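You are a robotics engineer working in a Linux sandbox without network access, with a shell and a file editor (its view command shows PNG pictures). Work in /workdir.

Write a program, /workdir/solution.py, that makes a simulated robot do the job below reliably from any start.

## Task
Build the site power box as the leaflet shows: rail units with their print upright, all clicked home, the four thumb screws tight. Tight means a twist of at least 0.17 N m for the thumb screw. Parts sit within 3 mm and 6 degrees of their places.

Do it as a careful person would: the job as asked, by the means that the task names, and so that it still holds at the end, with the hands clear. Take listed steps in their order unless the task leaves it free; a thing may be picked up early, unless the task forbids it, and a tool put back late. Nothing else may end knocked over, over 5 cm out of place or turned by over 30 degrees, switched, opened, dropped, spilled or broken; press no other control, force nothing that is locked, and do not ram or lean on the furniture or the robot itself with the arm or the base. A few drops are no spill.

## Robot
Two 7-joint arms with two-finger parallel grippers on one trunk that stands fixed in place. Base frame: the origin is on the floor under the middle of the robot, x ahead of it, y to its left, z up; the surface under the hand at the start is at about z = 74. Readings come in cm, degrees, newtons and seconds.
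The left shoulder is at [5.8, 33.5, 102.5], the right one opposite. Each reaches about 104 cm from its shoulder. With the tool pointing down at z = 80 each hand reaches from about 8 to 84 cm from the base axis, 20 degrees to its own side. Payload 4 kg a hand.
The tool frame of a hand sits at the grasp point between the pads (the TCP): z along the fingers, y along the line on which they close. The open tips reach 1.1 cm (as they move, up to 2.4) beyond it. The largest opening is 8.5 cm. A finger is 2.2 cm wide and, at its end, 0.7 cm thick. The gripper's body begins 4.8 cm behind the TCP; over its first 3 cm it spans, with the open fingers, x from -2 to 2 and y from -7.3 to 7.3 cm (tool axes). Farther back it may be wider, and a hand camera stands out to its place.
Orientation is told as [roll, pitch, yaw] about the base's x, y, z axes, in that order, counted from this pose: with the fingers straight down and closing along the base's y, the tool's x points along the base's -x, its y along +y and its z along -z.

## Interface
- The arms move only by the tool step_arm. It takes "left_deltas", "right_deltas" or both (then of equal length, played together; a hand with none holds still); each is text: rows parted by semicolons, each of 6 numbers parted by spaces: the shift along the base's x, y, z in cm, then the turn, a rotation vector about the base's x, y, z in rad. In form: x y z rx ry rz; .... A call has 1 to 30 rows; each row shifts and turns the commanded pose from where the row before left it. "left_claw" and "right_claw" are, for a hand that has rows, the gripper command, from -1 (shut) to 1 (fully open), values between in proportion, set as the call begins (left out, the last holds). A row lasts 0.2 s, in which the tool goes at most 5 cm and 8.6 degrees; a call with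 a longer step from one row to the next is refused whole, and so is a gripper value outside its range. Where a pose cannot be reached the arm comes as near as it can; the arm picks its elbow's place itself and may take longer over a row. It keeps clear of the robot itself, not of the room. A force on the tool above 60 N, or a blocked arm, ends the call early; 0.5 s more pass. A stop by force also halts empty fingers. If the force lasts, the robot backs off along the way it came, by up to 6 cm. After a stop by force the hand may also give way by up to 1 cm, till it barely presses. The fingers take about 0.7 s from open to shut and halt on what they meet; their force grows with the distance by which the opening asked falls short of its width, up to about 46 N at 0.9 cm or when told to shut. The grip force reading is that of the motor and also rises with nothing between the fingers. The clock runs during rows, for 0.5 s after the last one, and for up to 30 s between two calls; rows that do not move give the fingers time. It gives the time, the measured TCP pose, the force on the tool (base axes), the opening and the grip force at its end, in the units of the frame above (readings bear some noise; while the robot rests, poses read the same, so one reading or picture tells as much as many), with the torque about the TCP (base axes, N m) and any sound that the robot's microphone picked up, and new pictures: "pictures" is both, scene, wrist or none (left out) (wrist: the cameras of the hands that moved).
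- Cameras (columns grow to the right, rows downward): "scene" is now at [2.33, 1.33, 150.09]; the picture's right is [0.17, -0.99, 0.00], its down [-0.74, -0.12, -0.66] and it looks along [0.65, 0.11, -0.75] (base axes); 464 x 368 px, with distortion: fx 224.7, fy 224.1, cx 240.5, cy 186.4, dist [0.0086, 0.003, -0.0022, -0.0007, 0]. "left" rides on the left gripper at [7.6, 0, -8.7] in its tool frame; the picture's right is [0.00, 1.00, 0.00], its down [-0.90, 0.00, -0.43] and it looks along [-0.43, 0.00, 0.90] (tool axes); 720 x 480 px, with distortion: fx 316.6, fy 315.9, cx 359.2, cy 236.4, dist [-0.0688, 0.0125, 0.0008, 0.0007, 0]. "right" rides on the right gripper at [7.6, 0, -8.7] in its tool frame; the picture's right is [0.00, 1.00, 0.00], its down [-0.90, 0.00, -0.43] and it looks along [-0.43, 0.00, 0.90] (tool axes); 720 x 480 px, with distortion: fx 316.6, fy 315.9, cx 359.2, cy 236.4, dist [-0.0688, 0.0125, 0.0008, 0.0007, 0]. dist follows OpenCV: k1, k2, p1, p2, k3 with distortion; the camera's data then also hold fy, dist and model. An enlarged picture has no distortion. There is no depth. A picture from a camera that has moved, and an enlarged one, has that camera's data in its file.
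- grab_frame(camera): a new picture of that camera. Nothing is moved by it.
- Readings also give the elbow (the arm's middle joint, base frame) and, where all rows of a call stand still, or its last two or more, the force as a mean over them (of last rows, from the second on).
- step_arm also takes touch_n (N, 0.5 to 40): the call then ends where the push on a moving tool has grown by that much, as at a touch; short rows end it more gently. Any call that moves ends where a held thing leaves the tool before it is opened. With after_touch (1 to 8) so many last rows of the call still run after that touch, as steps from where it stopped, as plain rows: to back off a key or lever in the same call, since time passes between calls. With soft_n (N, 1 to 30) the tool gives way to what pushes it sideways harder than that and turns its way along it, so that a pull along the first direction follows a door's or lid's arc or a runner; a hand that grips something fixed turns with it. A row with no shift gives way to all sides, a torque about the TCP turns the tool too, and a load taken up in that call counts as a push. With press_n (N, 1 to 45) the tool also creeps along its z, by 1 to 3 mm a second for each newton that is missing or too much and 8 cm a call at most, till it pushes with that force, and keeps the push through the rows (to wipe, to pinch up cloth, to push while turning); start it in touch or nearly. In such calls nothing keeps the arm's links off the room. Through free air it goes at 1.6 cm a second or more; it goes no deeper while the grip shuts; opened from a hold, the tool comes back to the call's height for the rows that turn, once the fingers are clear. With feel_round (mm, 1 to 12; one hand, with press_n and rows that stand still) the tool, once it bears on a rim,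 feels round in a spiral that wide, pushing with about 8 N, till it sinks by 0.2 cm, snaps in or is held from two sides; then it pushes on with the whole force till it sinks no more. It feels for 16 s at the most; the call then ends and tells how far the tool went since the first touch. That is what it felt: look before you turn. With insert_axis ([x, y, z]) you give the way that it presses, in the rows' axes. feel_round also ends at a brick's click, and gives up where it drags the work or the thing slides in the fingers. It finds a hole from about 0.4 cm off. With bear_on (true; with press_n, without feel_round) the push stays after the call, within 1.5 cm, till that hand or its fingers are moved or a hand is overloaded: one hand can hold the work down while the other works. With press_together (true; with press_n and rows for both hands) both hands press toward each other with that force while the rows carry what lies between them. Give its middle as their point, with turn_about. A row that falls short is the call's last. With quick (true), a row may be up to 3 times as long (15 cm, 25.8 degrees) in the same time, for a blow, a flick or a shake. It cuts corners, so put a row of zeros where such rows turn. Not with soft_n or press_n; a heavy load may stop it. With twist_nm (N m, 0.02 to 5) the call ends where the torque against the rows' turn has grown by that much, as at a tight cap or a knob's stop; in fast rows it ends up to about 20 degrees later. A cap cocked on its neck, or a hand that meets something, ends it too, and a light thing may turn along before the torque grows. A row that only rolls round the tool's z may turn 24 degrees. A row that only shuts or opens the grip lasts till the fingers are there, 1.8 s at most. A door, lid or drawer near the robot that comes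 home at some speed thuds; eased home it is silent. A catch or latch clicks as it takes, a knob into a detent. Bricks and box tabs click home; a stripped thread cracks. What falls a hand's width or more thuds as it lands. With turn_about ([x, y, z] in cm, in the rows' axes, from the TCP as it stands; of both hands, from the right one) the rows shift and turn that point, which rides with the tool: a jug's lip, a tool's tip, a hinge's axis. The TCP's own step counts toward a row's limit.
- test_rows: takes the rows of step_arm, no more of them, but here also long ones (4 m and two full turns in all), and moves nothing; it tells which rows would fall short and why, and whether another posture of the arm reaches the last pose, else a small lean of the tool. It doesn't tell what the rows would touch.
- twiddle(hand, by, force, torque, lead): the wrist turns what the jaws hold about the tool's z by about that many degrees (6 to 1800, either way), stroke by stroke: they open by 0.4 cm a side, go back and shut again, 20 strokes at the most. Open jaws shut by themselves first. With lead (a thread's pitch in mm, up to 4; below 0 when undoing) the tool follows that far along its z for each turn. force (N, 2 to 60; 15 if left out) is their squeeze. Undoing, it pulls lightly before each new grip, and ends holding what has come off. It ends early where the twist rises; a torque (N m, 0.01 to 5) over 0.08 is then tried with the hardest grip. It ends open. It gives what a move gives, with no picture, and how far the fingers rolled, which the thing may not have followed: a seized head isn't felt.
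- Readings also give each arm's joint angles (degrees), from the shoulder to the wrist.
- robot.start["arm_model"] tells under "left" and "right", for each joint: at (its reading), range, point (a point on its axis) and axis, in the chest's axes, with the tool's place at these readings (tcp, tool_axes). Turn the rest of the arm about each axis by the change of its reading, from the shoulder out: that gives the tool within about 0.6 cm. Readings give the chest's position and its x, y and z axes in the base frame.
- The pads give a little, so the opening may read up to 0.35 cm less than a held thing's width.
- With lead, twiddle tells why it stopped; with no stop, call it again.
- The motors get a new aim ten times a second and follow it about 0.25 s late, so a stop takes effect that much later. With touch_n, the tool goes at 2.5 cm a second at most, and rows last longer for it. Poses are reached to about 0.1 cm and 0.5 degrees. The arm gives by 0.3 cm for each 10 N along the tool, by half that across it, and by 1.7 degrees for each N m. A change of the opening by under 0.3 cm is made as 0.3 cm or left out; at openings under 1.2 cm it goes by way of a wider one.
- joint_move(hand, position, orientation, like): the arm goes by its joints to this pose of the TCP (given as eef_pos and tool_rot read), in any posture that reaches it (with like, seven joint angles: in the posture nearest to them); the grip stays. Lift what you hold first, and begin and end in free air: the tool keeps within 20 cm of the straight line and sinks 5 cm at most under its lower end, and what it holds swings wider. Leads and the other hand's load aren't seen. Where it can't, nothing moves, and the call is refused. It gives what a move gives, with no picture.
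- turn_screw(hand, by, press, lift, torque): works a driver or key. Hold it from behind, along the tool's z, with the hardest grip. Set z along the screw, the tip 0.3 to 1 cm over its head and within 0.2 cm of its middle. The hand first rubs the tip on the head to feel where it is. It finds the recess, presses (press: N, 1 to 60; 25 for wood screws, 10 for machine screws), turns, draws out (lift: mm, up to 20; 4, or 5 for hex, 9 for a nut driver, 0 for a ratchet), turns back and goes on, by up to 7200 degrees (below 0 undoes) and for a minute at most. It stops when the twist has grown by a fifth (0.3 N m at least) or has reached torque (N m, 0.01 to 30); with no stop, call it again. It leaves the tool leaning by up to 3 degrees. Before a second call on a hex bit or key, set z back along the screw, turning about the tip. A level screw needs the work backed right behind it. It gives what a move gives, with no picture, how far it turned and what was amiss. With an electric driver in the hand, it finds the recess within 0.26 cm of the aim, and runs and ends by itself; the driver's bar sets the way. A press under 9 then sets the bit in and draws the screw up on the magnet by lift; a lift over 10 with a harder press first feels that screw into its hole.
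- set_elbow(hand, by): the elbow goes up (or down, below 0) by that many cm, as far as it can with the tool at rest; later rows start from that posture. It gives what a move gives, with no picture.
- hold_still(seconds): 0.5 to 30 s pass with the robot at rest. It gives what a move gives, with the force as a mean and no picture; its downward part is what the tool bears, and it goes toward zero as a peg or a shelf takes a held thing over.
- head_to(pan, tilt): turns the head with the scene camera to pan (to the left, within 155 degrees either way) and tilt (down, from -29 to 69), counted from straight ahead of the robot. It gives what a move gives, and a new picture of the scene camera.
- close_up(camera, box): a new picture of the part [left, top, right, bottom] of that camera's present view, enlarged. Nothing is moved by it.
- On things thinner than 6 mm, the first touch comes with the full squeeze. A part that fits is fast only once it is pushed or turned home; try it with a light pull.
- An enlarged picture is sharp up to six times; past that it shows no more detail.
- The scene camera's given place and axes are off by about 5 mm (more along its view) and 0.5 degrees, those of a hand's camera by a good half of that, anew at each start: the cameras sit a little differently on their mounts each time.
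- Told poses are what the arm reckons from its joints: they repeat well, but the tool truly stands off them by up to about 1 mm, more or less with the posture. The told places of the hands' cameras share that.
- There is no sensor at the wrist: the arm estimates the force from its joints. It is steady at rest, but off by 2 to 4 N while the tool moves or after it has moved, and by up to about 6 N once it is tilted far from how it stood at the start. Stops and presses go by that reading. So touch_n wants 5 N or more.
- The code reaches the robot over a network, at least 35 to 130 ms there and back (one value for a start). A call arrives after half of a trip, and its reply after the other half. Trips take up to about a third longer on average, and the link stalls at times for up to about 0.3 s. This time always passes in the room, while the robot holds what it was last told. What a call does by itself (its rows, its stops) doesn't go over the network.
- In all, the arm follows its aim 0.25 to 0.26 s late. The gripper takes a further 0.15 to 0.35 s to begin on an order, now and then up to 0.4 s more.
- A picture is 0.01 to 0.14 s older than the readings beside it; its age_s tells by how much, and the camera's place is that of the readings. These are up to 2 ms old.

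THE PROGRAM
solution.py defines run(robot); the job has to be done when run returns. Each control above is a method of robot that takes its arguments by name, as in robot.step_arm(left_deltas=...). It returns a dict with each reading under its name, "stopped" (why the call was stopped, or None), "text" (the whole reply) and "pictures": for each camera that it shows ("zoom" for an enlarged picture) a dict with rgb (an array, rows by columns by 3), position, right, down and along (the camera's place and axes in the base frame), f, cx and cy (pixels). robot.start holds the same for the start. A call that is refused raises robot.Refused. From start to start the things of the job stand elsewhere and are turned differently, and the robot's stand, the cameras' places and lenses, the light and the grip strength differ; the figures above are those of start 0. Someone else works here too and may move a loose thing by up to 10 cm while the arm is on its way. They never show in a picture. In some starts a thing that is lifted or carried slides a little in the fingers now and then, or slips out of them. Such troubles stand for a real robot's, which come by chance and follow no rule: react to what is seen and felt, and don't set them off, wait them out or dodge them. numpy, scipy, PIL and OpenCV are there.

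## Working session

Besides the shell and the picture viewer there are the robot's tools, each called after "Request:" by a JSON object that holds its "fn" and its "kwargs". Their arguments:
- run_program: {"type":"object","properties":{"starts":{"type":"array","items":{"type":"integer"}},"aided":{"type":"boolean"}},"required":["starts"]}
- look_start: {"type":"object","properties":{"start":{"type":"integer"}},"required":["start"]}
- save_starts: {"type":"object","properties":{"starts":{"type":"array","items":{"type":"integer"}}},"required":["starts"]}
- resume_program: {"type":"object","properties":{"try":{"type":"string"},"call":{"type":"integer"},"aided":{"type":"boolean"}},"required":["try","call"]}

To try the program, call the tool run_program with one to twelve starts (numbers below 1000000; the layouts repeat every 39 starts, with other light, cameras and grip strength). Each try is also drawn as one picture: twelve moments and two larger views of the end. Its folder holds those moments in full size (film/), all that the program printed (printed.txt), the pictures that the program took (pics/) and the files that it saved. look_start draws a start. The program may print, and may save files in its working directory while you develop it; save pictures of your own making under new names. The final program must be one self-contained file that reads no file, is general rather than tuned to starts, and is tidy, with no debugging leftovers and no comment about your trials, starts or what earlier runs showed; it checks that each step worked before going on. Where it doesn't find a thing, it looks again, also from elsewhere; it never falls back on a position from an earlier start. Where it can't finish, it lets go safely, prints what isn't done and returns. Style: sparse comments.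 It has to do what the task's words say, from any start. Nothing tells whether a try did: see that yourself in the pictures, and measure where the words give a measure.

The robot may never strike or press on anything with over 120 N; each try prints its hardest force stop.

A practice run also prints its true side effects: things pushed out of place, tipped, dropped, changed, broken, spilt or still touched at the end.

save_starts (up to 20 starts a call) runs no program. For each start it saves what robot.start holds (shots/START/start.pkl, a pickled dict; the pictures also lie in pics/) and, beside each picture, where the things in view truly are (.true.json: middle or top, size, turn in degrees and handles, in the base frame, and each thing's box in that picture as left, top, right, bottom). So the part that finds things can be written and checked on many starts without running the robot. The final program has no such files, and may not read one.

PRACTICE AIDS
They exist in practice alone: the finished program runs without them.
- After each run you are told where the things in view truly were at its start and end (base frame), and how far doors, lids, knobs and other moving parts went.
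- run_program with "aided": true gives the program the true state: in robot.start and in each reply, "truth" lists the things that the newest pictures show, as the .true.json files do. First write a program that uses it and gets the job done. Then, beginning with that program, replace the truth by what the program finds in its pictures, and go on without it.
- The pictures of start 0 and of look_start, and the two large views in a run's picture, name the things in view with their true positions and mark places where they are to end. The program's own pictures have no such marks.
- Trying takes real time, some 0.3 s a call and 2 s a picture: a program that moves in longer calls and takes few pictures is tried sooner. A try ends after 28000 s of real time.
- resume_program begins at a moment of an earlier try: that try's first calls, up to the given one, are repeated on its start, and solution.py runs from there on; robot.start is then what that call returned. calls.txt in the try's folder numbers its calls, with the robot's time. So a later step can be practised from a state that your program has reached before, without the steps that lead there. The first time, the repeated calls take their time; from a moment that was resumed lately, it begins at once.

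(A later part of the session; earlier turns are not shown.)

Request:
{"fn": "run_program", "kwargs": {"starts": [378,380,394,396,407,410,423,428], "aided": false}}

```text
start 378: the program ran to its end; ended at 1589 s after 734 calls; force stops 0; side effects: none; picture: runs/036_start378/film.png
truly, at the start (base frame, cm): power box case middle [57.9, 7.7, 76.7], turned 171.0 degrees; copper busbar middle [34.1, -0.3, 75.4], turned 111.0 degrees; cable gland middle [33.4, 26.9, 75.7], turned 7.0 degrees; power box cover middle [63.8, 39.9, 76.2], turned -49.0 degrees; main switch middle [66.5, -15.5, 75.8], turned -3.0 degrees; earth leakage trip middle [52.3, -48.4, 75.8], turned 110.0 degrees; surge arrester middle [60.7, -38.0, 74.9], turned 74.0 degrees; supply lamp middle [73.8, -41.6, 74.9], turned 112.0 degrees; circuit breaker middle [56.4, -10.7, 77.4], turned -81.0 degrees; circuit breaker middle [59.0, -27.4, 74.9], turned 4.0 degrees; circuit breaker middle [38.9, -54.3, 74.9], turned -136.0 degrees; neutral block middle [39.6, -25.8, 74.9], turned 43.0 degrees; earth block middle [52.4, -18.4, 74.9], turned -96.0 degrees; yellow site outlet middle [70.6, -31.3, 76.6], turned 14.0 degrees; blue site outlet middle [67.4, -52.4, 76.6], turned -83.0 degrees; blue site outlet middle [34.4, -39.4, 77.9], turned -93.0 degrees
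truly, at the end (base frame, cm): power box case middle [57.9, 7.7, 76.7], turned 171.0 degrees; copper busbar middle [58.0, 8.4, 76.0], turned 171.0 degrees; cable gland middle [72.1, 5.4, 77.7], turned 171.0 degrees; power box cover middle [57.9, 7.6, 81.0], turned 171.0 degrees; main switch middle [66.8, 2.0, 78.0], turned 171.0 degrees; earth leakage trip middle [62.9, 2.6, 78.0], turned 171.0 degrees; surge arrester middle [59.8, 3.1, 77.6], turned 171.0 degrees; supply lamp middle [57.7, 3.5, 77.6], turned 171.0 degrees; circuit breaker middle [55.5, 3.8, 78.0], turned 171.0 degrees; circuit breaker middle [51.1, 4.5, 78.0], turned 171.0 degrees; circuit breaker middle [53.3, 4.2, 78.0], turned 171.0 degrees; neutral block middle [49.0, 4.8, 77.6], turned 171.0 degrees; earth block middle [46.8, 5.2, 77.6], turned 171.0 degrees; yellow site outlet middle [66.3, 11.8, 78.5], turned 171.0 degrees; blue site outlet middle [51.3, 14.2, 78.5], turned 171.0 degrees; blue site outlet middle [58.8, 13.0, 78.5], turned 171.0 degrees
The power box is built.

start 380: the program ran to its end; ended at 1769 s after 851 calls; force stops 0; side effects: none; picture: runs/036_start380/film.png
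truly, at the start (base frame, cm): power box case middle [50.0, 5.0, 76.7], turned -90.0 degrees; copper busbar middle [27.6, 7.1, 75.4], turned -93.0 degrees; cable gland middle [33.5, 17.5, 75.7], turned -125.0 degrees; power box cover middle [53.9, 38.9, 76.2], turned 89.0 degrees; main switch middle [64.0, -14.9, 75.8], turned 36.0 degrees; earth leakage trip middle [39.0, -31.9, 75.8], turned -74.0 degrees; surge arrester middle [56.6, -28.7, 74.9], turned 173.0 degrees; supply lamp middle [41.8, -46.6, 74.9], turned 177.0 degrees; circuit breaker middle [53.0, -13.3, 74.9], turned 88.0 degrees; circuit breaker middle [43.7, -19.5, 74.9], turned 157.0 degrees; circuit breaker middle [50.6, -43.1, 74.9], turned 4.0 degrees; neutral block middle [72.3, -27.4, 74.9], turned -35.0 degrees; earth block middle [61.3, -42.8, 74.9], turned -36.0 degrees; yellow site outlet middle [35.8, -9.3, 76.6], turned 87.0 degrees; blue site outlet middle [34.2, -21.0, 76.6], turned 157.0 degrees; blue site outlet middle [32.8, -39.9, 76.6], turned 11.0 degrees
truly, at the end (base frame, cm): power box case middle [50.2, 5.2, 76.7], turned -90.0 degrees; power box cover middle [50.2, 5.1, 81.0], turned -90.0 degrees; main switch middle [54.4, 14.9, 78.0], turned -90.0 degrees; earth leakage trip middle [54.4, 10.9, 78.0], turned -90.0 degrees; surge arrester middle [54.4, 7.8, 77.6], turned -90.0 degrees; supply lamp middle [54.4, 5.6, 77.6], turned -90.0 degrees; circuit breaker middle [54.4, 1.2, 78.0], turned -90.0 degrees; circuit breaker middle [54.4, -1.0, 78.0], turned -90.0 degrees; circuit breaker middle [54.4, 3.4, 78.0], turned -90.0 degrees; neutral block middle [54.4, -3.2, 77.6], turned -90.0 degrees; earth block middle [54.4, -5.4, 77.6], turned -90.0 degrees; yellow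 site outlet middle [44.8, 12.8, 78.5], turned -90.0 degrees; blue site outlet middle [44.8, 5.2, 78.5], turned -90.0 degrees; blue site outlet middle [44.8, -2.4, 78.5], turned -90.0 degrees; breaker window middle [54.4, 5.2, 81.0], turned -90.0 degrees; thumb screw middle [58.2, 18.5, 80.3], turned -109.0 degrees
The power box is built.

start 394: the program ran to its end; ended at 2544 s after 988 calls; force stops 0; side effects: none; picture: runs/036_start394/film.png
truly, at the start (base frame, cm): power box case middle [65.0, 15.0, 76.7], turned -90.0 degrees; copper busbar middle [45.0, 15.0, 75.4], turned -90.0 degrees; cable gland middle [82.0, 12.8, 75.7], turned -11.0 degrees; power box cover middle [67.1, 54.4, 76.2], turned -101.0 degrees; main switch middle [70.5, -9.8, 75.8], turned 29.0 degrees; earth leakage trip middle [84.8, -14.4, 75.8], turned 2.0 degrees; surge arrester middle [71.8, -22.1, 74.9], turned 102.0 degrees; supply lamp middle [69.7, -32.0, 74.9], turned 19.0 degrees; circuit breaker middle [42.6, -10.5, 74.9], turned 2.0 degrees; circuit breaker middle [79.6, -2.0, 74.9], turned 172.0 degrees; circuit breaker middle [47.1, -0.1, 74.9], turned 73.0 degrees; neutral block middle [49.0, -15.3, 74.9], turned 168.0 degrees; earth block middle [56.6, -25.5, 74.9], turned 73.0 degrees; yellow site outlet middle [59.1, -13.7, 76.6], turned -125.0 degrees; blue site outlet middle [44.5, -36.9, 76.6], turned 89.0 degrees; blue site outlet middle [46.9, -26.6, 76.6], turned -21.0 degrees
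truly, at the end (base frame, cm): power box case middle [65.3, 14.8, 76.7], turned -90.0 degrees; copper busbar middle [64.7, 14.9, 76.0], turned 90.0 degrees; cable gland middle [65.4, 29.1, 77.7], turned -90.0 degrees; power box cover middle [65.4, 14.8, 81.0], turned -90.0 degrees; main switch middle [69.5, 24.5, 78.0], turned -90.0 degrees; earth leakage trip middle [69.5, 20.5, 78.0], turned -90.0 degrees; surge arrester middle [69.5, 17.4, 77.6], turned -90.0 degrees; supply lamp middle [69.5, 15.2, 77.6], turned -90.0 degrees; circuit breaker middle [69.5, 8.6, 78.0], turned -90.0 degrees; circuit breaker middle [69.5, 13.0, 78.0], turned -90.0 degrees; circuit breaker middle [69.5, 10.8, 78.0], turned -90.0 degrees; neutral block middle [69.5, 6.4, 77.6], turned -90.0 degrees; earth block middle [69.5, 4.2, 77.6], turned -90.0 degrees; yellow site outlet middle [59.9, 22.4, 78.5], turned -90.0 degrees; blue site outlet middle [59.9, 14.8, 78.5], turned -90.0 degrees; blue site outlet middle [59.9, 7.2, 78.5], turned -90.0 degrees
Stopped: a thumb screw does not stand in its hole.
Not done: thumb screw not tight, window not fitted

start 396: the program ran to its end; ended at 1846 s after 839 calls; force stops 0; side effects: none; picture: runs/036_start396/film.png
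truly, at the start (base frame, cm): power box case middle [64.4, -2.7, 76.7], turned -89.0 degrees; copper busbar middle [44.2, 4.1, 75.4], turned -113.0 degrees; cable gland middle [48.9, 20.2, 75.7], turned 165.0 degrees; power box cover middle [68.3, 33.2, 76.2], turned -104.0 degrees; main switch middle [60.7, -49.3, 75.8], turned -18.0 degrees; earth leakage trip middle [62.9, -31.6, 75.8], turned -178.0 degrees; surge arrester middle [71.2, -44.5, 74.9], turned -4.0 degrees; supply lamp middle [84.8, -42.4, 74.9], turned -67.0 degrees; circuit breaker middle [60.0, -21.4, 77.4], turned -84.0 degrees; circuit breaker middle [55.3, -25.2, 77.4], turned -90.0 degrees; circuit breaker middle [75.5, -25.9, 74.9], turned -163.0 degrees; neutral block middle [46.3, -44.5, 74.9], turned -60.0 degrees; earth block middle [56.9, -41.1, 74.9], turned -98.0 degrees; yellow site outlet middle [79.8, -15.8, 76.6], turned 180.0 degrees; blue site outlet middle [47.0, -13.7, 76.6], turned -36.0 degrees; blue site outlet middle [45.0, -27.0, 77.9], turned -76.0 degrees
truly, at the end (base frame, cm): power box case middle [64.5, -2.7, 76.7], turned -89.0 degrees; copper busbar middle [63.9, -2.7, 76.0], turned 91.0 degrees; cable gland middle [64.3, 11.7, 77.7], turned -89.0 degrees; power box cover middle [64.6, -2.7, 81.0], turned -89.0 degrees; main switch middle [68.6, 7.1, 78.0], turned -89.0 degrees; earth leakage trip middle [68.6, 3.1, 78.0], turned -89.0 degrees; surge arrester middle [68.7, 0.0, 77.6], turned -89.0 degrees; supply lamp middle [68.7, -2.2, 77.6], turned -89.0 degrees; circuit breaker middle [68.8, -6.6, 78.0], turned -89.0 degrees; circuit breaker middle [68.8, -4.4, 78.0], turned -89.0 degrees; circuit breaker middle [68.8, -8.8, 78.0], turned -89.0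 degrees; neutral block middle [68.9, -11.0, 77.6], turned -89.0 degrees; earth block middle [68.9, -13.2, 77.6], turned -89.0 degrees; yellow site outlet middle [59.0, 4.8, 78.5], turned -89.0 degrees; blue site outlet middle [59.3, -10.4, 78.5], turned -89.0 degrees; blue site outlet middle [59.1, -2.8, 78.5], turned -89.0 degrees
The power box is built.

start 407: the program ran to its end; ended at 1786 s after 813 calls; force stops 0; side effects: none; picture: runs/036_start407/film.png
truly, at the start (base frame, cm): power box case middle [65.0, 0.0, 76.7], turned -90.0 degrees; copper busbar middle [44.5, 1.5, 75.4], turned -100.0 degrees; cable gland middle [62.6, 19.0, 75.7], turned 83.0 degrees; power box cover middle [82.1, 35.7, 76.2], turned -9.0 degrees; main switch middle [71.7, -22.3, 77.4], turned -94.0 degrees; earth leakage trip middle [72.0, -28.0, 77.4], turned -90.0 degrees; surge arrester middle [66.7, -36.0, 74.9], turned -7.0 degrees; supply lamp middle [81.8, -27.5, 74.9], turned -11.0 degrees; circuit breaker middle [45.8, -51.4, 74.9], turned -65.0 degrees; circuit breaker middle [46.0, -28.0, 74.9], turned 37.0 degrees; circuit breaker middle [77.9, -42.7, 74.9], turned -134.0 degrees; neutral block middle [64.0, -51.5, 74.9], turned 18.0 degrees; earth block middle [60.8, -20.7, 74.9], turned -59.0 degrees; yellow site outlet middle [49.1, -15.0, 76.6], turned -60.0 degrees; blue site outlet middle [54.9, -46.7, 76.6], turned -96.0 degrees; blue site outlet middle [45.6, -40.0, 76.6], turned -176.0 degrees
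truly, at the end (base frame, cm): power box case middle [65.2, 0.2, 76.7], turned -90.0 degrees; copper busbar middle [64.5, 0.2, 76.0], turned 90.0 degrees; cable gland middle [65.3, 14.5, 77.7], turned 90.0 degrees; power box cover middle [65.2, 0.2, 81.0], turned -90.0 degrees; main switch middle [69.4, 9.8, 78.0], turned -90.0 degrees; earth leakage trip middle [69.4, 5.8, 78.0], turned -90.0 degrees; surge arrester middle [69.4, 2.7, 77.6], turned -90.0 degrees; supply lamp middle [69.4, 0.5, 77.6], turned -90.0 degrees; circuit breaker middle [69.3, -3.9, 78.0], turned -90.0 degrees; circuit breaker middle [69.3, -6.1, 78.0], turned -90.0 degrees; circuit breaker middle [69.3, -1.7, 78.0], turned -90.0 degrees; neutral block middle [69.3, -8.3, 77.6], turned -91.0 degrees; earth block middle [69.3, -10.5, 77.6], turned -90.0 degrees; yellow site outlet middle [59.8, 7.8, 78.5], turned -91.0 degrees; blue site outlet middle [59.8, 0.2, 78.5], turned -90.0 degrees; blue site outlet middle [59.7, -7.4, 78.5], turned -91.0 degrees
The power box is built.

start 410: the program ran to its end; ended at 1829 s after 870 calls; force stops 0; side effects: none; picture: runs/036_start410/film.png
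truly, at the start (base frame, cm): power box case middle [65.7, 11.1, 76.7], turned -88.0 degrees; copper busbar middle [40.9, -14.5, 75.4], turned -91.0 degrees; cable gland middle [48.9, 35.0, 75.7], turned -4.0 degrees; power box cover middle [72.1, 47.7, 76.2], turned 91.0 degrees; main switch middle [64.0, -10.9, 75.8], turned 141.0 degrees; earth leakage trip middle [75.6, -10.8, 75.8], turned -75.0 degrees; surge arrester middle [52.3, -42.0, 74.9], turned -134.0 degrees; supply lamp middle [77.3, -35.5, 74.9], turned 161.0 degrees; circuit breaker middle [79.1, -28.1, 74.9], turned -122.0 degrees; circuit breaker middle [42.2, -30.3, 74.9], turned 145.0 degrees; circuit breaker middle [80.7, 3.4, 74.9], turned 172.0 degrees; neutral block middle [64.4, -34.3, 74.9], turned -95.0 degrees; earth block middle [65.0, -22.8, 74.9], turned -28.0 degrees; yellow site outlet middle [46.8, -10.6, 77.9], turned -102.0 degrees; blue site outlet middle [48.6, -19.7, 76.6], turned 155.0 degrees; blue site outlet middle [51.1, -29.5, 76.6], turned 59.0 degrees
truly, at the end (base frame, cm): power box case middle [65.7, 11.2, 76.7], turned -88.0 degrees; copper busbar middle [64.9, 11.2, 76.0], turned 92.0 degrees; cable gland middle [65.3, 25.5, 77.7], turned -88.0 degrees; power box cover middle [65.7, 11.2, 81.0], turned -88.0 degrees; main switch middle [69.6, 21.1, 78.0], turned -89.0 degrees; earth leakage trip middle [69.7, 17.1, 78.0], turned -89.0 degrees; surge arrester middle [69.8, 14.0, 77.6], turned -89.0 degrees; supply lamp middle [69.9, 11.8, 77.6], turned -89.0 degrees; circuit breaker middle [69.9, 9.6, 78.0], turned -89.0 degrees; circuit breaker middle [70.0, 7.4, 78.0], turned -89.0 degrees; circuit breaker middle [70.0, 5.2, 78.0], turned -89.0 degrees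; neutral block middle [70.1, 3.0, 77.6], turned -89.0 degrees; earth block middle [70.1, 0.8, 77.6], turned -89.0 degrees; yellow site outlet middle [60.1, 18.7, 78.5], turned -89.0 degrees; blue site outlet middle [60.3, 11.1, 78.5], turned -89.0 degrees; blue site outlet middle [60.5, 3.5, 78.5], turned -89.0 degrees
The power box is built.

start 423: the program ran to its end; ended at 1712 s after 834 calls; force stops 0; side effects: none; picture: runs/036_start423/film.png
truly, at the start (base frame, cm): power box case middle [60.0, 10.0, 76.7], turned -90.0 degrees; copper busbar middle [51.5, 29.1, 75.4], turned 178.0 degrees; cable gland middle [39.3, 28.9, 75.7], turned -16.0 degrees; power box cover middle [73.9, 48.8, 76.2], turned -24.0 degrees; main switch middle [74.8, -5.9, 75.8], turned 1.0 degrees; earth leakage trip middle [48.1, -37.0, 75.8], turned -63.0 degrees; surge arrester middle [83.3, -18.4, 74.9], turned 63.0 degrees; supply lamp middle [72.9, -26.6, 74.9], turned 141.0 degrees; circuit breaker middle [62.4, -9.2, 74.9], turned 69.0 degrees; circuit breaker middle [39.0, 10.9, 74.9], turned 64.0 degrees; circuit breaker middle [56.8, -19.8, 74.9], turned 180.0 degrees; neutral block middle [62.4, -41.7, 74.9], turned 115.0 degrees; earth block middle [46.3, -15.6, 74.9], turned -115.0 degrees; yellow site outlet middle [37.6, -10.1, 76.6], turned -96.0 degrees; blue site outlet middle [64.6, -17.8, 76.6], turned 104.0 degrees; blue site outlet middle [46.5, -24.9, 76.6], turned -55.0 degrees
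truly, at the end (base frame, cm): power box case middle [60.2, 10.1, 76.7], turned -90.0 degrees; copper busbar middle [59.5, 10.1, 76.0], turned 90.0 degrees; cable gland middle [60.3, 24.4, 77.7], turned -90.0 degrees; power box cover middle [60.2, 10.1, 81.0], turned -91.0 degrees; main switch middle [64.5, 19.8, 78.0], turned -90.0 degrees; earth leakage trip middle [64.4, 15.8, 78.0], turned -91.0 degrees; surge arrester middle [64.4, 12.7, 77.6], turned -90.0 degrees; supply lamp middle [64.4, 10.5, 77.6], turned -90.0 degrees; circuit breaker middle [64.4, 3.9, 78.0], turned -91.0 degrees; circuit breaker middle [64.4, 8.3, 78.0], turned -90.0 degrees; circuit breaker middle [64.4, 6.1, 78.0], turned -90.0 degrees; neutral block middle [64.3, 1.7, 77.6], turned -90.0 degrees; earth block middle [64.3, -0.5, 77.6], turned -91.0 degrees; yellow site outlet middle [54.9, 17.7, 78.5], turned -91.0 degrees; blue site outlet middle [54.8, 10.1, 78.5], turned -90.0 degrees; blue site outlet middle [54.7, 2.5, 78.5], turned -90.0 degrees
The power box is built.

start 428: the program ran to its end; ended at 1993 s after 927 calls; force stops 0; side effects: none; picture: runs/036_start428/film.png
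truly, at the start (base frame, cm): power box case middle [70.0, -5.0, 76.7], turned -90.0 degrees; copper busbar middle [46.7, -4.5, 75.4], turned 94.0 degrees; cable gland middle [48.6, 33.4, 75.7], turned 5.0 degrees; power box cover middle [77.3, 29.3, 76.2], turned -95.0 degrees; main switch middle [76.5, -53.0, 75.8], turned -26.0 degrees; earth leakage trip middle [66.1, -60.1, 75.8], turned 8.0 degrees; surge arrester middle [93.5, -35.2, 74.9], turned 23.0 degrees; supply lamp middle [57.5, -28.2, 74.9], turned 171.0 degrees; circuit breaker middle [77.3, -35.4, 74.9], turned -152.0 degrees; circuit breaker middle [68.9, -25.5, 74.9], turned 149.0 degrees; circuit breaker middle [65.9, -40.6, 74.9], turned -90.0 degrees; neutral block middle [55.2, -58.0, 74.9], turned -160.0 degrees; earth block middle [45.7, -53.3, 74.9], turned 178.0 degrees; yellow site outlet middle [49.1, -21.0, 76.6], turned 95.0 degrees; blue site outlet middle [48.9, -32.0, 76.6], turned 83.0 degrees; blue site outlet middle [52.0, -43.6, 76.6], turned 23.0 degrees
truly, at the end (base frame, cm): power box case middle [70.3, -4.9, 76.7], turned -90.0 degrees; copper busbar middle [69.6, -5.0, 76.0], turned -90.0 degrees; cable gland middle [70.4, 9.4, 77.7], turned 90.0 degrees; power box cover middle [70.4, -5.0, 81.0], turned -90.0 degrees; main switch middle [74.5, 4.8, 78.0], turned -90.0 degrees; earth leakage trip middle [74.5, 0.8, 78.0], turned -90.0 degrees; surge arrester middle [74.5, -2.3, 77.6], turned -90.0 degrees; supply lamp middle [74.5, -4.5, 77.6], turned -90.0 degrees; circuit breaker middle [74.5, -11.1, 78.0], turned -90.0 degrees; circuit breaker middle [74.5, -6.7, 78.0], turned -90.0 degrees; circuit breaker middle [74.5, -8.9, 78.0], turned -90.0 degrees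; neutral block middle [74.5, -13.3, 77.6], turned -90.0 degrees; earth block middle [74.5, -15.5, 77.6], turned -90.0 degrees; yellow site outlet middle [64.9, 2.7, 78.5], turned -90.0 degrees; blue site outlet middle [64.9, -4.9, 78.5], turned -90.0 degrees; blue site outlet middle [64.9, -12.5, 78.5], turned -90.0 degrees
The power box is built.
```

View /workdir/runs/036_start394/film.png

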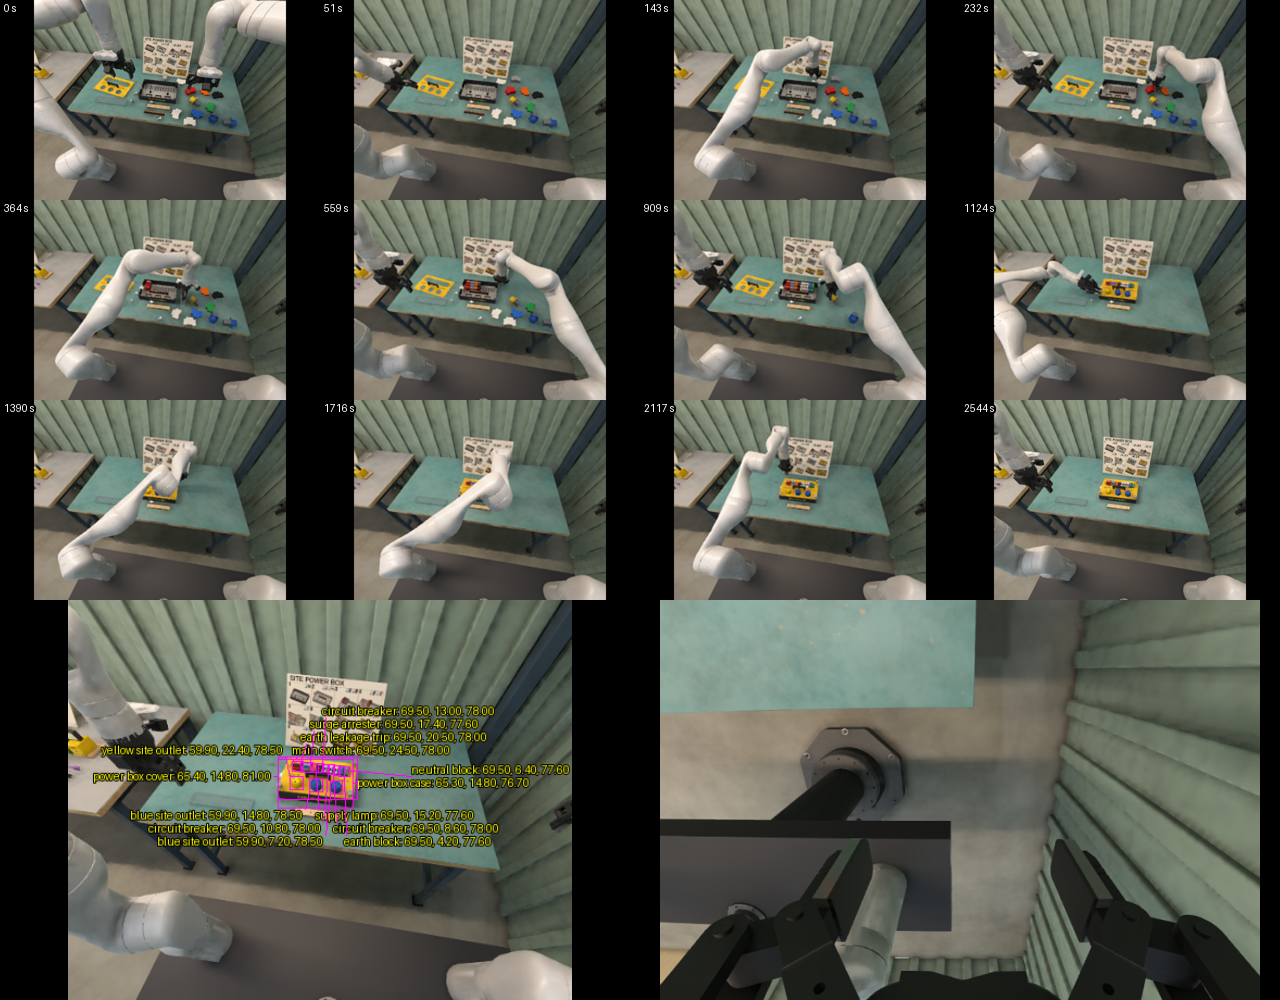

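```bash
cd /workdir && ls runs/036_start394 runs/036_start394/film && ls runs/036_start394/pics | tail -60 | tr '\n' ' ' && tail -150 runs/036_start394/calls.txt | cut -c1-170; cat my/ends.py; cat my/dbg.py | head -80; cat my/e1.py
```

```text
runs/036_start394:
calls.txt
film
film.png
pics
printed.txt
solution.py

runs/036_start394/film:
00_0s.png
01_51s.png
02_143s.png
03_232s.png
04_364s.png
05_559s.png
06_909s.png
07_1124s.png
08_1390s.png
09_1716s.png
10_2117s.png
11_2544s.png
665_zoom.json 665_zoom.png 786_zoom.json 786_zoom.png 792_zoom.json 792_zoom.png 798_zoom.json 798_zoom.png 804_zoom.json 804_zoom.png 815_zoom.json 815_zoom.png 882_zoom.json 882_zoom.png 889_zoom.json 889_zoom.png 891_zoom.json 891_zoom.png 899_zoom.json 899_zoom.png 901_zoom.json 901_zoom.png 908_zoom.json 908_zoom.png 920_zoom.json 920_zoom.png 922_zoom.json 922_zoom.png 924_zoom.json 924_zoom.png 933_zoom.json 933_zoom.png 935_zoom.json 935_zoom.png 942_zoom.json 942_zoom.png 944_zoom.json 944_zoom.png 950_zoom.json 950_zoom.png 952_zoom.json 952_zoom.png 960_zoom.json 960_zoom.png 962_zoom.json 962_zoom.png 969_zoom.json 969_zoom.png 971_zoom.json 971_zoom.png 978_zoom.json 978_zoom.png 980_zoom.json 980_zoom.png 989_zoom.json 989_zoom.png 991_zoom.json 991_zoom.png 999_zoom.json 999_zoom.png 837 1928.7 s step_arm
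838 1931.0 s step_arm
839 1932.5 s step_arm
840 1933.5 s step_arm
841 1940.4 s step_arm
842 1941.3 s step_arm
843 1941.6 s close_up
844 1945.9 s step_arm
845 1946.8 s step_arm
846 1948.3 s step_arm
847 1951.6 s step_arm
848 1953.5 s step_arm
849 1954.6 s step_arm
850 1956.8 s step_arm
851 1959.1 s step_arm
852 1960.8 s step_arm
853 1961.8 s step_arm
854 1964.4 s step_arm
855 1964.5 s close_up
856 1969.5 s step_arm
857 1969.6 s close_up
858 1981.5 s step_arm
859 1981.7 s close_up
860 1993.2 s step_arm
861 1995.7 s step_arm
862 1997.0 s step_arm
863 1998.7 s step_arm
864 2003.9 s step_arm
865 2010.0 s joint_move
866 2012.0 s step_arm
867 2012.1 s close_up
868 2026.6 s step_arm
869 2026.8 s close_up
870 2040.7 s step_arm
871 2043.5 s step_arm
872 2044.8 s step_arm
873 2046.4 s step_arm
874 2050.4 s step_arm
875 2052.5 s step_arm
876 2052.6 s close_up
877 2067.5 s step_arm
878 2067.7 s close_up
879 2081.1 s step_arm
880 2083.8 s step_arm
881 2085.0 s step_arm
882 2086.6 s step_arm
883 2088.8 s step_arm
884 2089.0 s close_up
885 2103.4 s step_arm
886 2103.5 s close_up
887 2116.9 s step_arm
888 2119.6 s step_arm
889 2120.8 s step_arm
890 2122.5 s step_arm
891 2126.4 s step_arm
892 2128.6 s step_arm
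893 2128.7 s close_up
894 2143.4 s step_arm
895 2143.6 s close_up
896 2157.6 s step_arm
897 2160.3 s step_arm
898 2161.7 s step_arm
899 2163.3 s step_arm
900 2167.3 s step_arm
901 2169.5 s step_arm
902 2169.7 s close_up
903 2184.8 s step_arm
904 2185.0 s close_up
905 2198.9 s step_arm
906 2201.6 s step_arm
907 2202.8 s step_arm
908 2204.5 s step_arm
909 2208.5 s step_arm
910 2210.6 s step_arm
911 2210.9 s close_up
912 2225.5 s step_arm
913 2225.7 s close_up
914 2238.8 s step_arm
915 2241.5 s step_arm
916 2242.7 s step_arm
917 2244.3 s step_arm
918 2250.0 s step_arm
919 2253.3 s joint_move
920 2256.0 s step_arm
921 2256.2 s close_up
922 2271.2 s step_arm
923 2271.3 s close_up
924 2284.6 s step_arm
925 2287.4 s step_arm
926 2288.7 s step_arm
927 2290.3 s step_arm
928 2295.4 s step_arm
929 2297.8 s joint_move
930 2300.4 s step_arm
931 2300.6 s close_up
932 2315.2 s step_arm
933 2315.3 s close_up
934 2328.2 s step_arm
935 2330.9 s step_arm
936 2332.1 s step_arm
937 2333.8 s step_arm
938 2339.5 s step_arm
939 2341.7 s joint_move
940 2344.4 s step_arm
941 2344.6 s close_up
942 2359.0 s step_arm
943 2359.1 s close_up
944 2372.1 s step_arm
945 2374.8 s step_arm
946 2376.1 s step_arm
947 2377.7 s step_arm
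948 2381.7 s step_arm
949 2383.9 s step_arm
950 2384.0 s close_up
951 2398.8 s step_arm
952 2399.0 s close_up
953 2412.5 s step_arm
954 2415.2 s step_arm
955 2416.5 s step_arm
956 2418.2 s step_arm
957 2423.6 s step_arm
958 2425.9 s joint_move
959 2427.8 s step_arm
960 2427.9 s close_up
961 2443.1 s step_arm
962 2443.3 s close_up
963 2456.6 s step_arm
964 2459.3 s step_arm
965 2460.6 s step_arm
966 2462.4 s step_arm
967 2464.8 s step_arm
968 2465.0 s close_up
969 2479.0 s step_arm
970 2479.2 s close_up
971 2491.7 s step_arm
972 2494.4 s step_arm
973 2495.6 s step_arm
974 2497.2 s step_arm
975 2502.7 s step_arm
976 2505.0 s joint_move
977 2506.9 s step_arm
978 2507.1 s close_up
979 2521.1 s step_arm
980 2521.3 s close_up
981 2533.7 s step_arm
982 2536.4 s step_arm
983 2537.8 s step_arm
984 2539.4 s step_arm
985 2542.9 s step_arm
986 2544.1 s step_arm
import sys,glob,cv2,numpy as np
ims=[cv2.resize(cv2.imread(f),(480,320),interpolation=cv2.INTER_AREA) for f in sorted(glob.glob(f'/workdir/runs/{sys.argv[1]}_*/end_raw.jpg'))]
ims+=[ims[0]*0]*(-len(ims)%3)
cv2.imwrite('/workdir/my/m.png',np.vstack([np.hstack(ims[i:i+3]) for i in range(0,len(ims),3)]))


# ======== DEBUG
import time, pickle, traceback, os, re
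LOG = open("log.txt", "w")
def log(*a):
    print(*a, file=LOG, flush=True)
def fmt(m):
    return "%s t%.0f h%.0f" % (np.round(m[:3, 3], 2), np.degrees(np.arccos(min(1, abs(m[2, 2])))), heading(m))
def diff(a, b):
    d = inv(a) @ b
    return "%s %s" % (np.round(d[:3, 3], 2), np.round(np.degrees(rotvec(d[:3, :3])), 1))
NCALL, TRUTH, JOB = [0], [None], [None]
_call = Arm.call
def call(self, control, **arguments):
    if control == "joint_move": log("  joints", self.reading("joint angles"), "like", arguments.get("like"), np.round(arguments["position"]), np.round(arguments["orientation"]))
    reply = _call(self, control, **arguments)
    NCALL[0] += 1
    if reply.get("truth"): TRUTH[0] = reply["truth"]
    opts = {k: (v.count(";") + 1 if isinstance(v, str) else np.round(v, 2).tolist()) for k, v in arguments.items() if k not in ("hand", "camera", "box")}
    extra = [l for l in reply["text"].split("\n") if not re.match(r"(left|right|chest|head|time_s)[_ :]", l) and l.strip() and l != reply["stopped"]]
    if control != "close_up":
        log("#%d %.0fs %s %s" % (NCALL[0], reply["time_s"], control[:5], " ".join("%s=%s" % (k.replace("left_", "L").replace("right_", "R"), v) for k, v in opts.items())),
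            "| %s t%.0f F%s g%.2f" % (self.tool[:3, 3].round(2), tilt(self.tool), self.reading("wrist_force").round(0), self.gap),
            "STOP " + re.sub(r"stopped in row|\(\w+ hand\)|; the commanded pose now lies on the row's line, as far along as the tool got", "", reply["stopped"]).replace("the force on the tool changed by as much as was asked", "touch") if reply["stopped"] else "", " / ".join(extra)[:VERBOSE])
    return reply
VERBOSE = 400
Arm.call = call
def draw(p, things, name):
    im = p.rgb.copy()
    for t in things:
        if not p.shows(t.centre, -250): continue
        e = Edges(t, [q for o in things if o is not t for q in o.parts], p, .2)
        if not e.count: continue
        near = (e.weights * np.exp(-(e.offsets / max(.06 / e.pixel, 1.3)) ** 2 / 2)).max(1)
        for u, n, c in zip(p.project(e.points), near, e.crease):
            cv2.circle(im, tuple((u * 16).round().astype(int)), 12, (0, 255, 255) if c else (255, 0, 255) if n > .15 else (255, 255, 0) if n > .04 else (255, 0, 0), -1, cv2.LINE_AA, 4)
    cv2.imwrite(name, im[..., ::-1], [1, 88])
_picture = Arm.picture
LAST = [None]
def picture(self, box, shadow=0.25):
    p = LAST[0] = _picture(self, box, shadow)
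    p.call = NCALL[0]
    d = dict(png=cv2.imencode(".png", p.rgb)[1], told=p.told, f=p.focal, cx=p.middle[0], cy=p.middle[1], tool=self.tool, gap=self.gap, shadow=shadow, arm=self.name,
             held=self.held and KINDS.index(self.held.kind), hold=self.hold, planned=self.held and inv(self.grasp.tool), truth=TRUTH[0], snap=snapshot(JOB[0]))
    pickle.dump(d, open("p%03d.pkl" % NCALL[0], "wb"))
    return LAST[0]
Arm.picture = picture
def truth_error(t):
    if not TRUTH[0] or t.kind in (SCREW, WINDOW, STRIP, LEAFLET): return ""
    d = min([q for q in TRUTH[0] if t.kind.name.split()[0] in q["name"]] or TRUTH[0], key=lambda q: np.linalg.norm(q["centre"] - t.centre))
    return "e%s" % np.round(t.centre - d["centre"], 1)
_look = Job.look
def look(self, arm, focus, *a):
    for t in self.scene.known: t.merit = None
    before, hold = {t: t.pose for t in self.scene.known}, arm.hold
    r = _look(self, arm, focus, *a)
    draw(LAST[0], self.scene.known + ([arm.held] if arm.held else []), "v%03d.jpg" % NCALL[0])
    log("  look v%03d" % NCALL[0], "odd", [o.round() for o in r], "; ".join("%s %.2f %s" % (t.kind.name[:6], t.merit, "LOST" if t.pose is None else "d%.2f%s %s" % (np.linalg.norm(t.centre - apply(p, t.kind.shape.centre)), "o" * t.oriented, truth_error(t))) for t, p in before.items() if t.merit is not None))
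    if arm.held: log("  hold %.2f" % arm.held.merit, np.round(apply(arm.hold, arm.held.kind.shape.centre) - apply(hold, arm.held.kind.shape.centre), 2), np.round(np.degrees(rotvec(arm.hold[:3, :3] @ hold[:3, :3].T)), 1), truth_error(arm.held))
    return r
Job.look = look
_take = Job.take
def take(self, move):
    log("TAKE", move.thing.kind.name, move.arm.name, "cost %.1f w%.1f tilt %.0f/%.0f" % (move.cost, move.grasp.width, tilt(move.tool), -1 if move.place is None else tilt(move.goal @ move.grasp.tool)), fmt(move.thing.pose), "astray" * move.thing.astray, "->", "seat" if move.anchor else "any" if move.place is None else fmt(move.goal))
    return _take(self, move)
Job.take = take
_drag = Job.drag
def drag(self, move):
    log("NOTE DRAG", move.thing.kind.name, move.arm.name, "t%.0f" % tilt(move.tool), fmt(move.thing.pose), "->", fmt(move.goal)); _drag(self, move)
Job.drag = drag
_init = Job.__init__
def init(self, robot):
    _init(self, robot); JOB[0] = self
Job.__init__ = init
_search, _lose = Scene.search, Scene.lose
def search(self, *a, **k):
    before = self.lost; _search(self, *a, **k)
    if 0 < len(before) < 8 and len(self.lost) < len(before): log("NOTE search@%d" % NCALL[0], " ".join("%s:%s" % (t.kind.name[:5], "-" if t.pose is None else "%.2f%s" % (t.merit, t.centre.round().astype(int))) for t in before))
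_hunt, _recheck = Scene.hunt, Scene.recheck
_run = run
def run(robot):
    guarded(lambda: _run(robot))
    job = JOB[0]
    def f():
        c = job.scene.case
        if c.pose is not None:
            p = job.overlook(c.centre, 30); draw(p, job.scene.known, 'end.jpg'); cv2.imwrite('end_raw.jpg', p.rgb[..., ::-1])
        job.park(job.active)
    guarded(f)
```

```bash
cd /workdir && cat my/mont.py; P=runs/036_start394/pics; ls $P/*.png | tail -32 | tr '\n' ' '; python my/mont.py my/m.png 3 0.62 $P/792_zoom.png $P/804_zoom.png $P/815_zoom.png $P/882_zoom.png $P/889_zoom.png $P/891_zoom.png $P/899_zoom.png $P/901_zoom.png $P/908_zoom.png; sed -n 1,3p runs/036_start394/calls.txt; grep -n close_up runs/036_start394/calls.txt | tail -45 | tr '\n' ';'
```

```text
import sys
from PIL import Image, ImageDraw
# usage: mont.py out cols scale files...
out,cols,sc=sys.argv[1],int(sys.argv[2]),float(sys.argv[3]); fs=sys.argv[4:]
ims=[Image.open(f).convert('RGB') for f in fs]
w=int(max(i.width for i in ims)*sc); h=int(max(i.height for i in ims)*sc)
M=Image.new('RGB',(w*cols,h*((len(ims)+cols-1)//cols)))
for k,(i,f) in enumerate(zip(ims,fs)):
    i=i.resize((int(i.width*sc),int(i.height*sc)),Image.LANCZOS); ImageDraw.Draw(i).text((3,3),f.split('/')[-1][:-4],fill=(255,0,255))
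    M.paste(i,((k%cols)*w,(k//cols)*h))
M.save(out)
runs/036_start394/pics/646_zoom.png runs/036_start394/pics/654_zoom.png runs/036_start394/pics/665_zoom.png runs/036_start394/pics/786_zoom.png runs/036_start394/pics/792_zoom.png runs/036_start394/pics/798_zoom.png runs/036_start394/pics/804_zoom.png runs/036_start394/pics/815_zoom.png runs/036_start394/pics/882_zoom.png runs/036_start394/pics/889_zoom.png runs/036_start394/pics/891_zoom.png runs/036_start394/pics/899_zoom.png runs/036_start394/pics/901_zoom.png runs/036_start394/pics/908_zoom.png runs/036_start394/pics/920_zoom.png runs/036_start394/pics/922_zoom.png runs/036_start394/pics/924_zoom.png runs/036_start394/pics/933_zoom.png runs/036_start394/pics/935_zoom.png runs/036_start394/pics/942_zoom.png runs/036_start394/pics/944_zoom.png runs/036_start394/pics/950_zoom.png runs/036_start394/pics/952_zoom.png runs/036_start394/pics/960_zoom.png runs/036_start394/pics/962_zoom.png runs/036_start394/pics/969_zoom.png runs/036_start394/pics/971_zoom.png runs/036_start394/pics/978_zoom.png runs/036_start394/pics/980_zoom.png runs/036_start394/pics/989_zoom.png runs/036_start394/pics/991_zoom.png runs/036_start394/pics/999_zoom.png 1 1.3 s step_arm
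2 2.2 s step_arm
3 8.0 s step_arm
574:574 1291.9 s close_up;582:582 1321.1 s close_up;588:588 1330.5 s close_up;596:596 1355.0 s close_up;607:607 1374.6 s close_up;724:724 1644.4 s close_up;730:730 1658.6 s close_up;736:736 1667.0 s close_up;742:742 1678.9 s close_up;753:753 1702.2 s close_up;818:818 1854.6 s close_up;825:825 1881.1 s close_up;827:827 1890.0 s close_up;834:834 1918.5 s close_up;836:836 1924.7 s close_up;843:843 1941.6 s close_up;855:855 1964.5 s close_up;857:857 1969.6 s close_up;859:859 1981.7 s close_up;867:867 2012.1 s close_up;869:869 2026.8 s close_up;876:876 2052.6 s close_up;878:878 2067.7 s close_up;884:884 2089.0 s close_up;886:886 2103.5 s close_up;893:893 2128.7 s close_up;895:895 2143.6 s close_up;902:902 2169.7 s close_up;904:904 2185.0 s close_up;911:911 2210.9 s close_up;913:913 2225.7 s close_up;921:921 2256.2 s close_up;923:923 2271.3 s close_up;931:931 2300.6 s close_up;933:933 2315.3 s close_up;941:941 2344.6 s close_up;943:943 2359.1 s close_up;950:950 2384.0 s close_up;952:952 2399.0 s close_up;960:960 2427.9 s close_up;962:962 2443.3 s close_up;968:968 2465.0 s close_up;970:970 2479.2 s close_up;978:978 2507.1 s close_up;980:980 2521.3 s close_up;
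```

View /workdir/my/m.png

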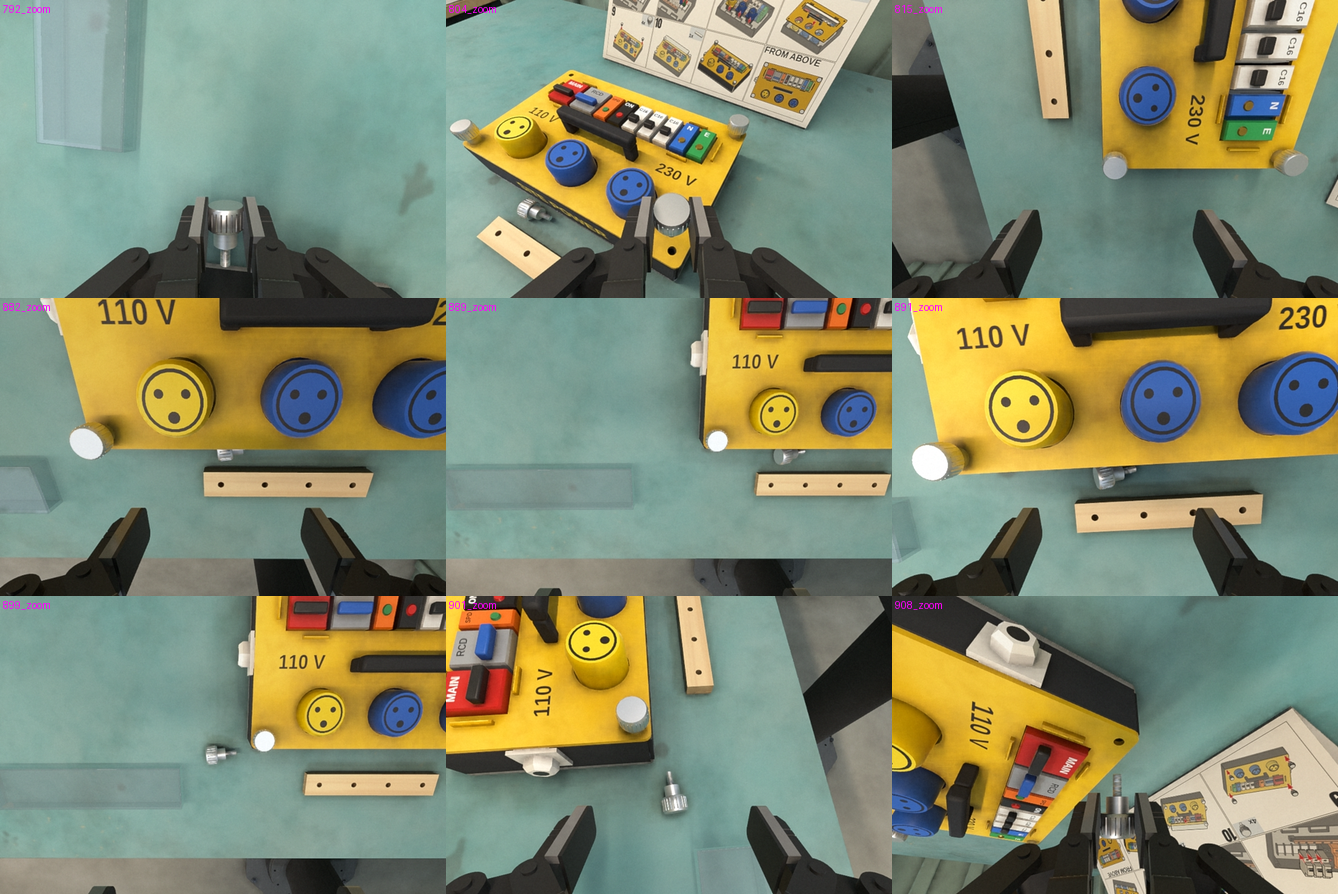

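```bash
cd /workdir && P=runs/036_start394/pics; python my/mont.py my/m.png 3 0.62 $P/920_zoom.png $P/922_zoom.png $P/924_zoom.png $P/933_zoom.png $P/935_zoom.png $P/942_zoom.png $P/944_zoom.png $P/989_zoom.png $P/999_zoom.png; sed -n 80,140p my/dbg.py | cut -c1-260
```

```text
_hunt, _recheck = Scene.hunt, Scene.recheck
def hunt(self, thing, pictures, around):
    t0 = time.process_time(); _hunt(self, thing, pictures, around)
    log("NOTE hunt@%d %s %.2f/%.2f" % (NCALL[0], thing.kind.name[:5], thing.merit, thing.score), "-" if thing.pose is None else "%s z%s%s %s" % (thing.centre.round(1), thing.pose[2, :3].round(1), "A" * thing.astray, truth_error(thing)), "%.0fs" % (time.process
    pickle.dump(dict(kind=KINDS.index(thing.kind), around=around, calls=[p.call for p in pictures], pose=thing.pose), open("h%03d.pkl" % NCALL[0], "wb"))
    for p in pictures: draw(p, self.known, "v%03d.jpg" % p.call)
def recheck(self, pictures):
    before = self.lost; _recheck(self, pictures)
    for t in before:
        if t.pose is not None: log("NOTE back@%d %s %.2f" % (NCALL[0], t.kind.name[:5], t.merit))
Scene.hunt, Scene.recheck = hunt, recheck
def lose(self, thing, gone=False):
    log("NOTE lost@%d %s %.2f" % (NCALL[0], thing.kind.name[:5], getattr(thing, "merit", None) or 0)); _lose(self, thing, gone)
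Scene.search, Scene.lose = search, lose
_survey = Job.survey
def survey(self):
    _survey(self)
    log("SURVEY lost", [t.kind.name for t in self.scene.lost], "; ".join("%s %.2f%s %s" % (t.kind.name[:6], t.merit, "o" * t.oriented, np.round(t.centre).astype(int)) for t in self.scene.known))
    for a in self.arms: log(" cam", a.camera.gain.round(2), diff(np.eye(4), a.camera.correction))
Job.survey = survey
KINDS = [CASE, LEAFLET, STRIP] + [k for k, _ in STEPS]
def snapshot(job):
    s = job.scene
    return dict(table=s.table, active=job.active.name, seated=[(KINDS.index(k), p) for k, p in s.case.seated],
                things=[(KINDS.index(t.kind), t.pose, t.oriented, t.handled) for t in s.things], extra=[(t.astray, t.last, t.former) for t in s.things],
                joints=[a.reading("joint angles") for a in job.arms], arms=[(a.camera.correction, a.camera.gain, a.mount, a.aim, a.opening) for a in job.arms], call=NCALL[0])
_advance = Job.advance
def advance(self, kind, seat):
    pickle.dump(snapshot(self), open("s%03d.pkl" % NCALL[0], "wb"))
    log("== %s at call %d cpu %.0f real %.0f" % (kind.name, NCALL[0], time.process_time(), time.time() - T0))
    return _advance(self, kind, seat)
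Job.advance = advance
T0 = time.time()
def restore(robot, path):
    d = pickle.load(open(path, "rb"))
    first = pickle.load(open("/workdir/shots/0/start.pkl", "rb"))
    class R:
        start = {**first, **{k: v for k, v in robot.start.items() if k != "pictures"}}
        def __getattr__(self, k): return getattr(robot, k)
    job = Job(R())
    job.scene = Scene(d["table"]); job.scene.things = []
    for k, p, o, h in d["things"]:
        t = job.scene.case if KINDS[k] is CASE else Thing(KINDS[k])
        t.pose, t.oriented, t.handled = p, o, h
        job.scene.things.append(t)
    for t, e in zip(job.scene.things, d.get("extra", [])): t.astray, t.last, t.former = e
    job.scene.case.seated = [(KINDS[k], p) for k, p in d["seated"]]
    for a, v in zip(job.arms, d["arms"]): a.camera.correction, a.camera.gain, a.mount, a.aim, a.opening = v
    job.active = job.arms[HANDS.index(d["active"])]
    NCALL[0] = d["call"]
    return job
def guarded(f):
    try: f()
    except Exception:
        log(traceback.format_exc()); print(traceback.format_exc().strip().split("\n")[-1])
    print("calls", NCALL[0], "cpu %.0f real %.0f" % (time.process_time(), time.time() - T0))
```

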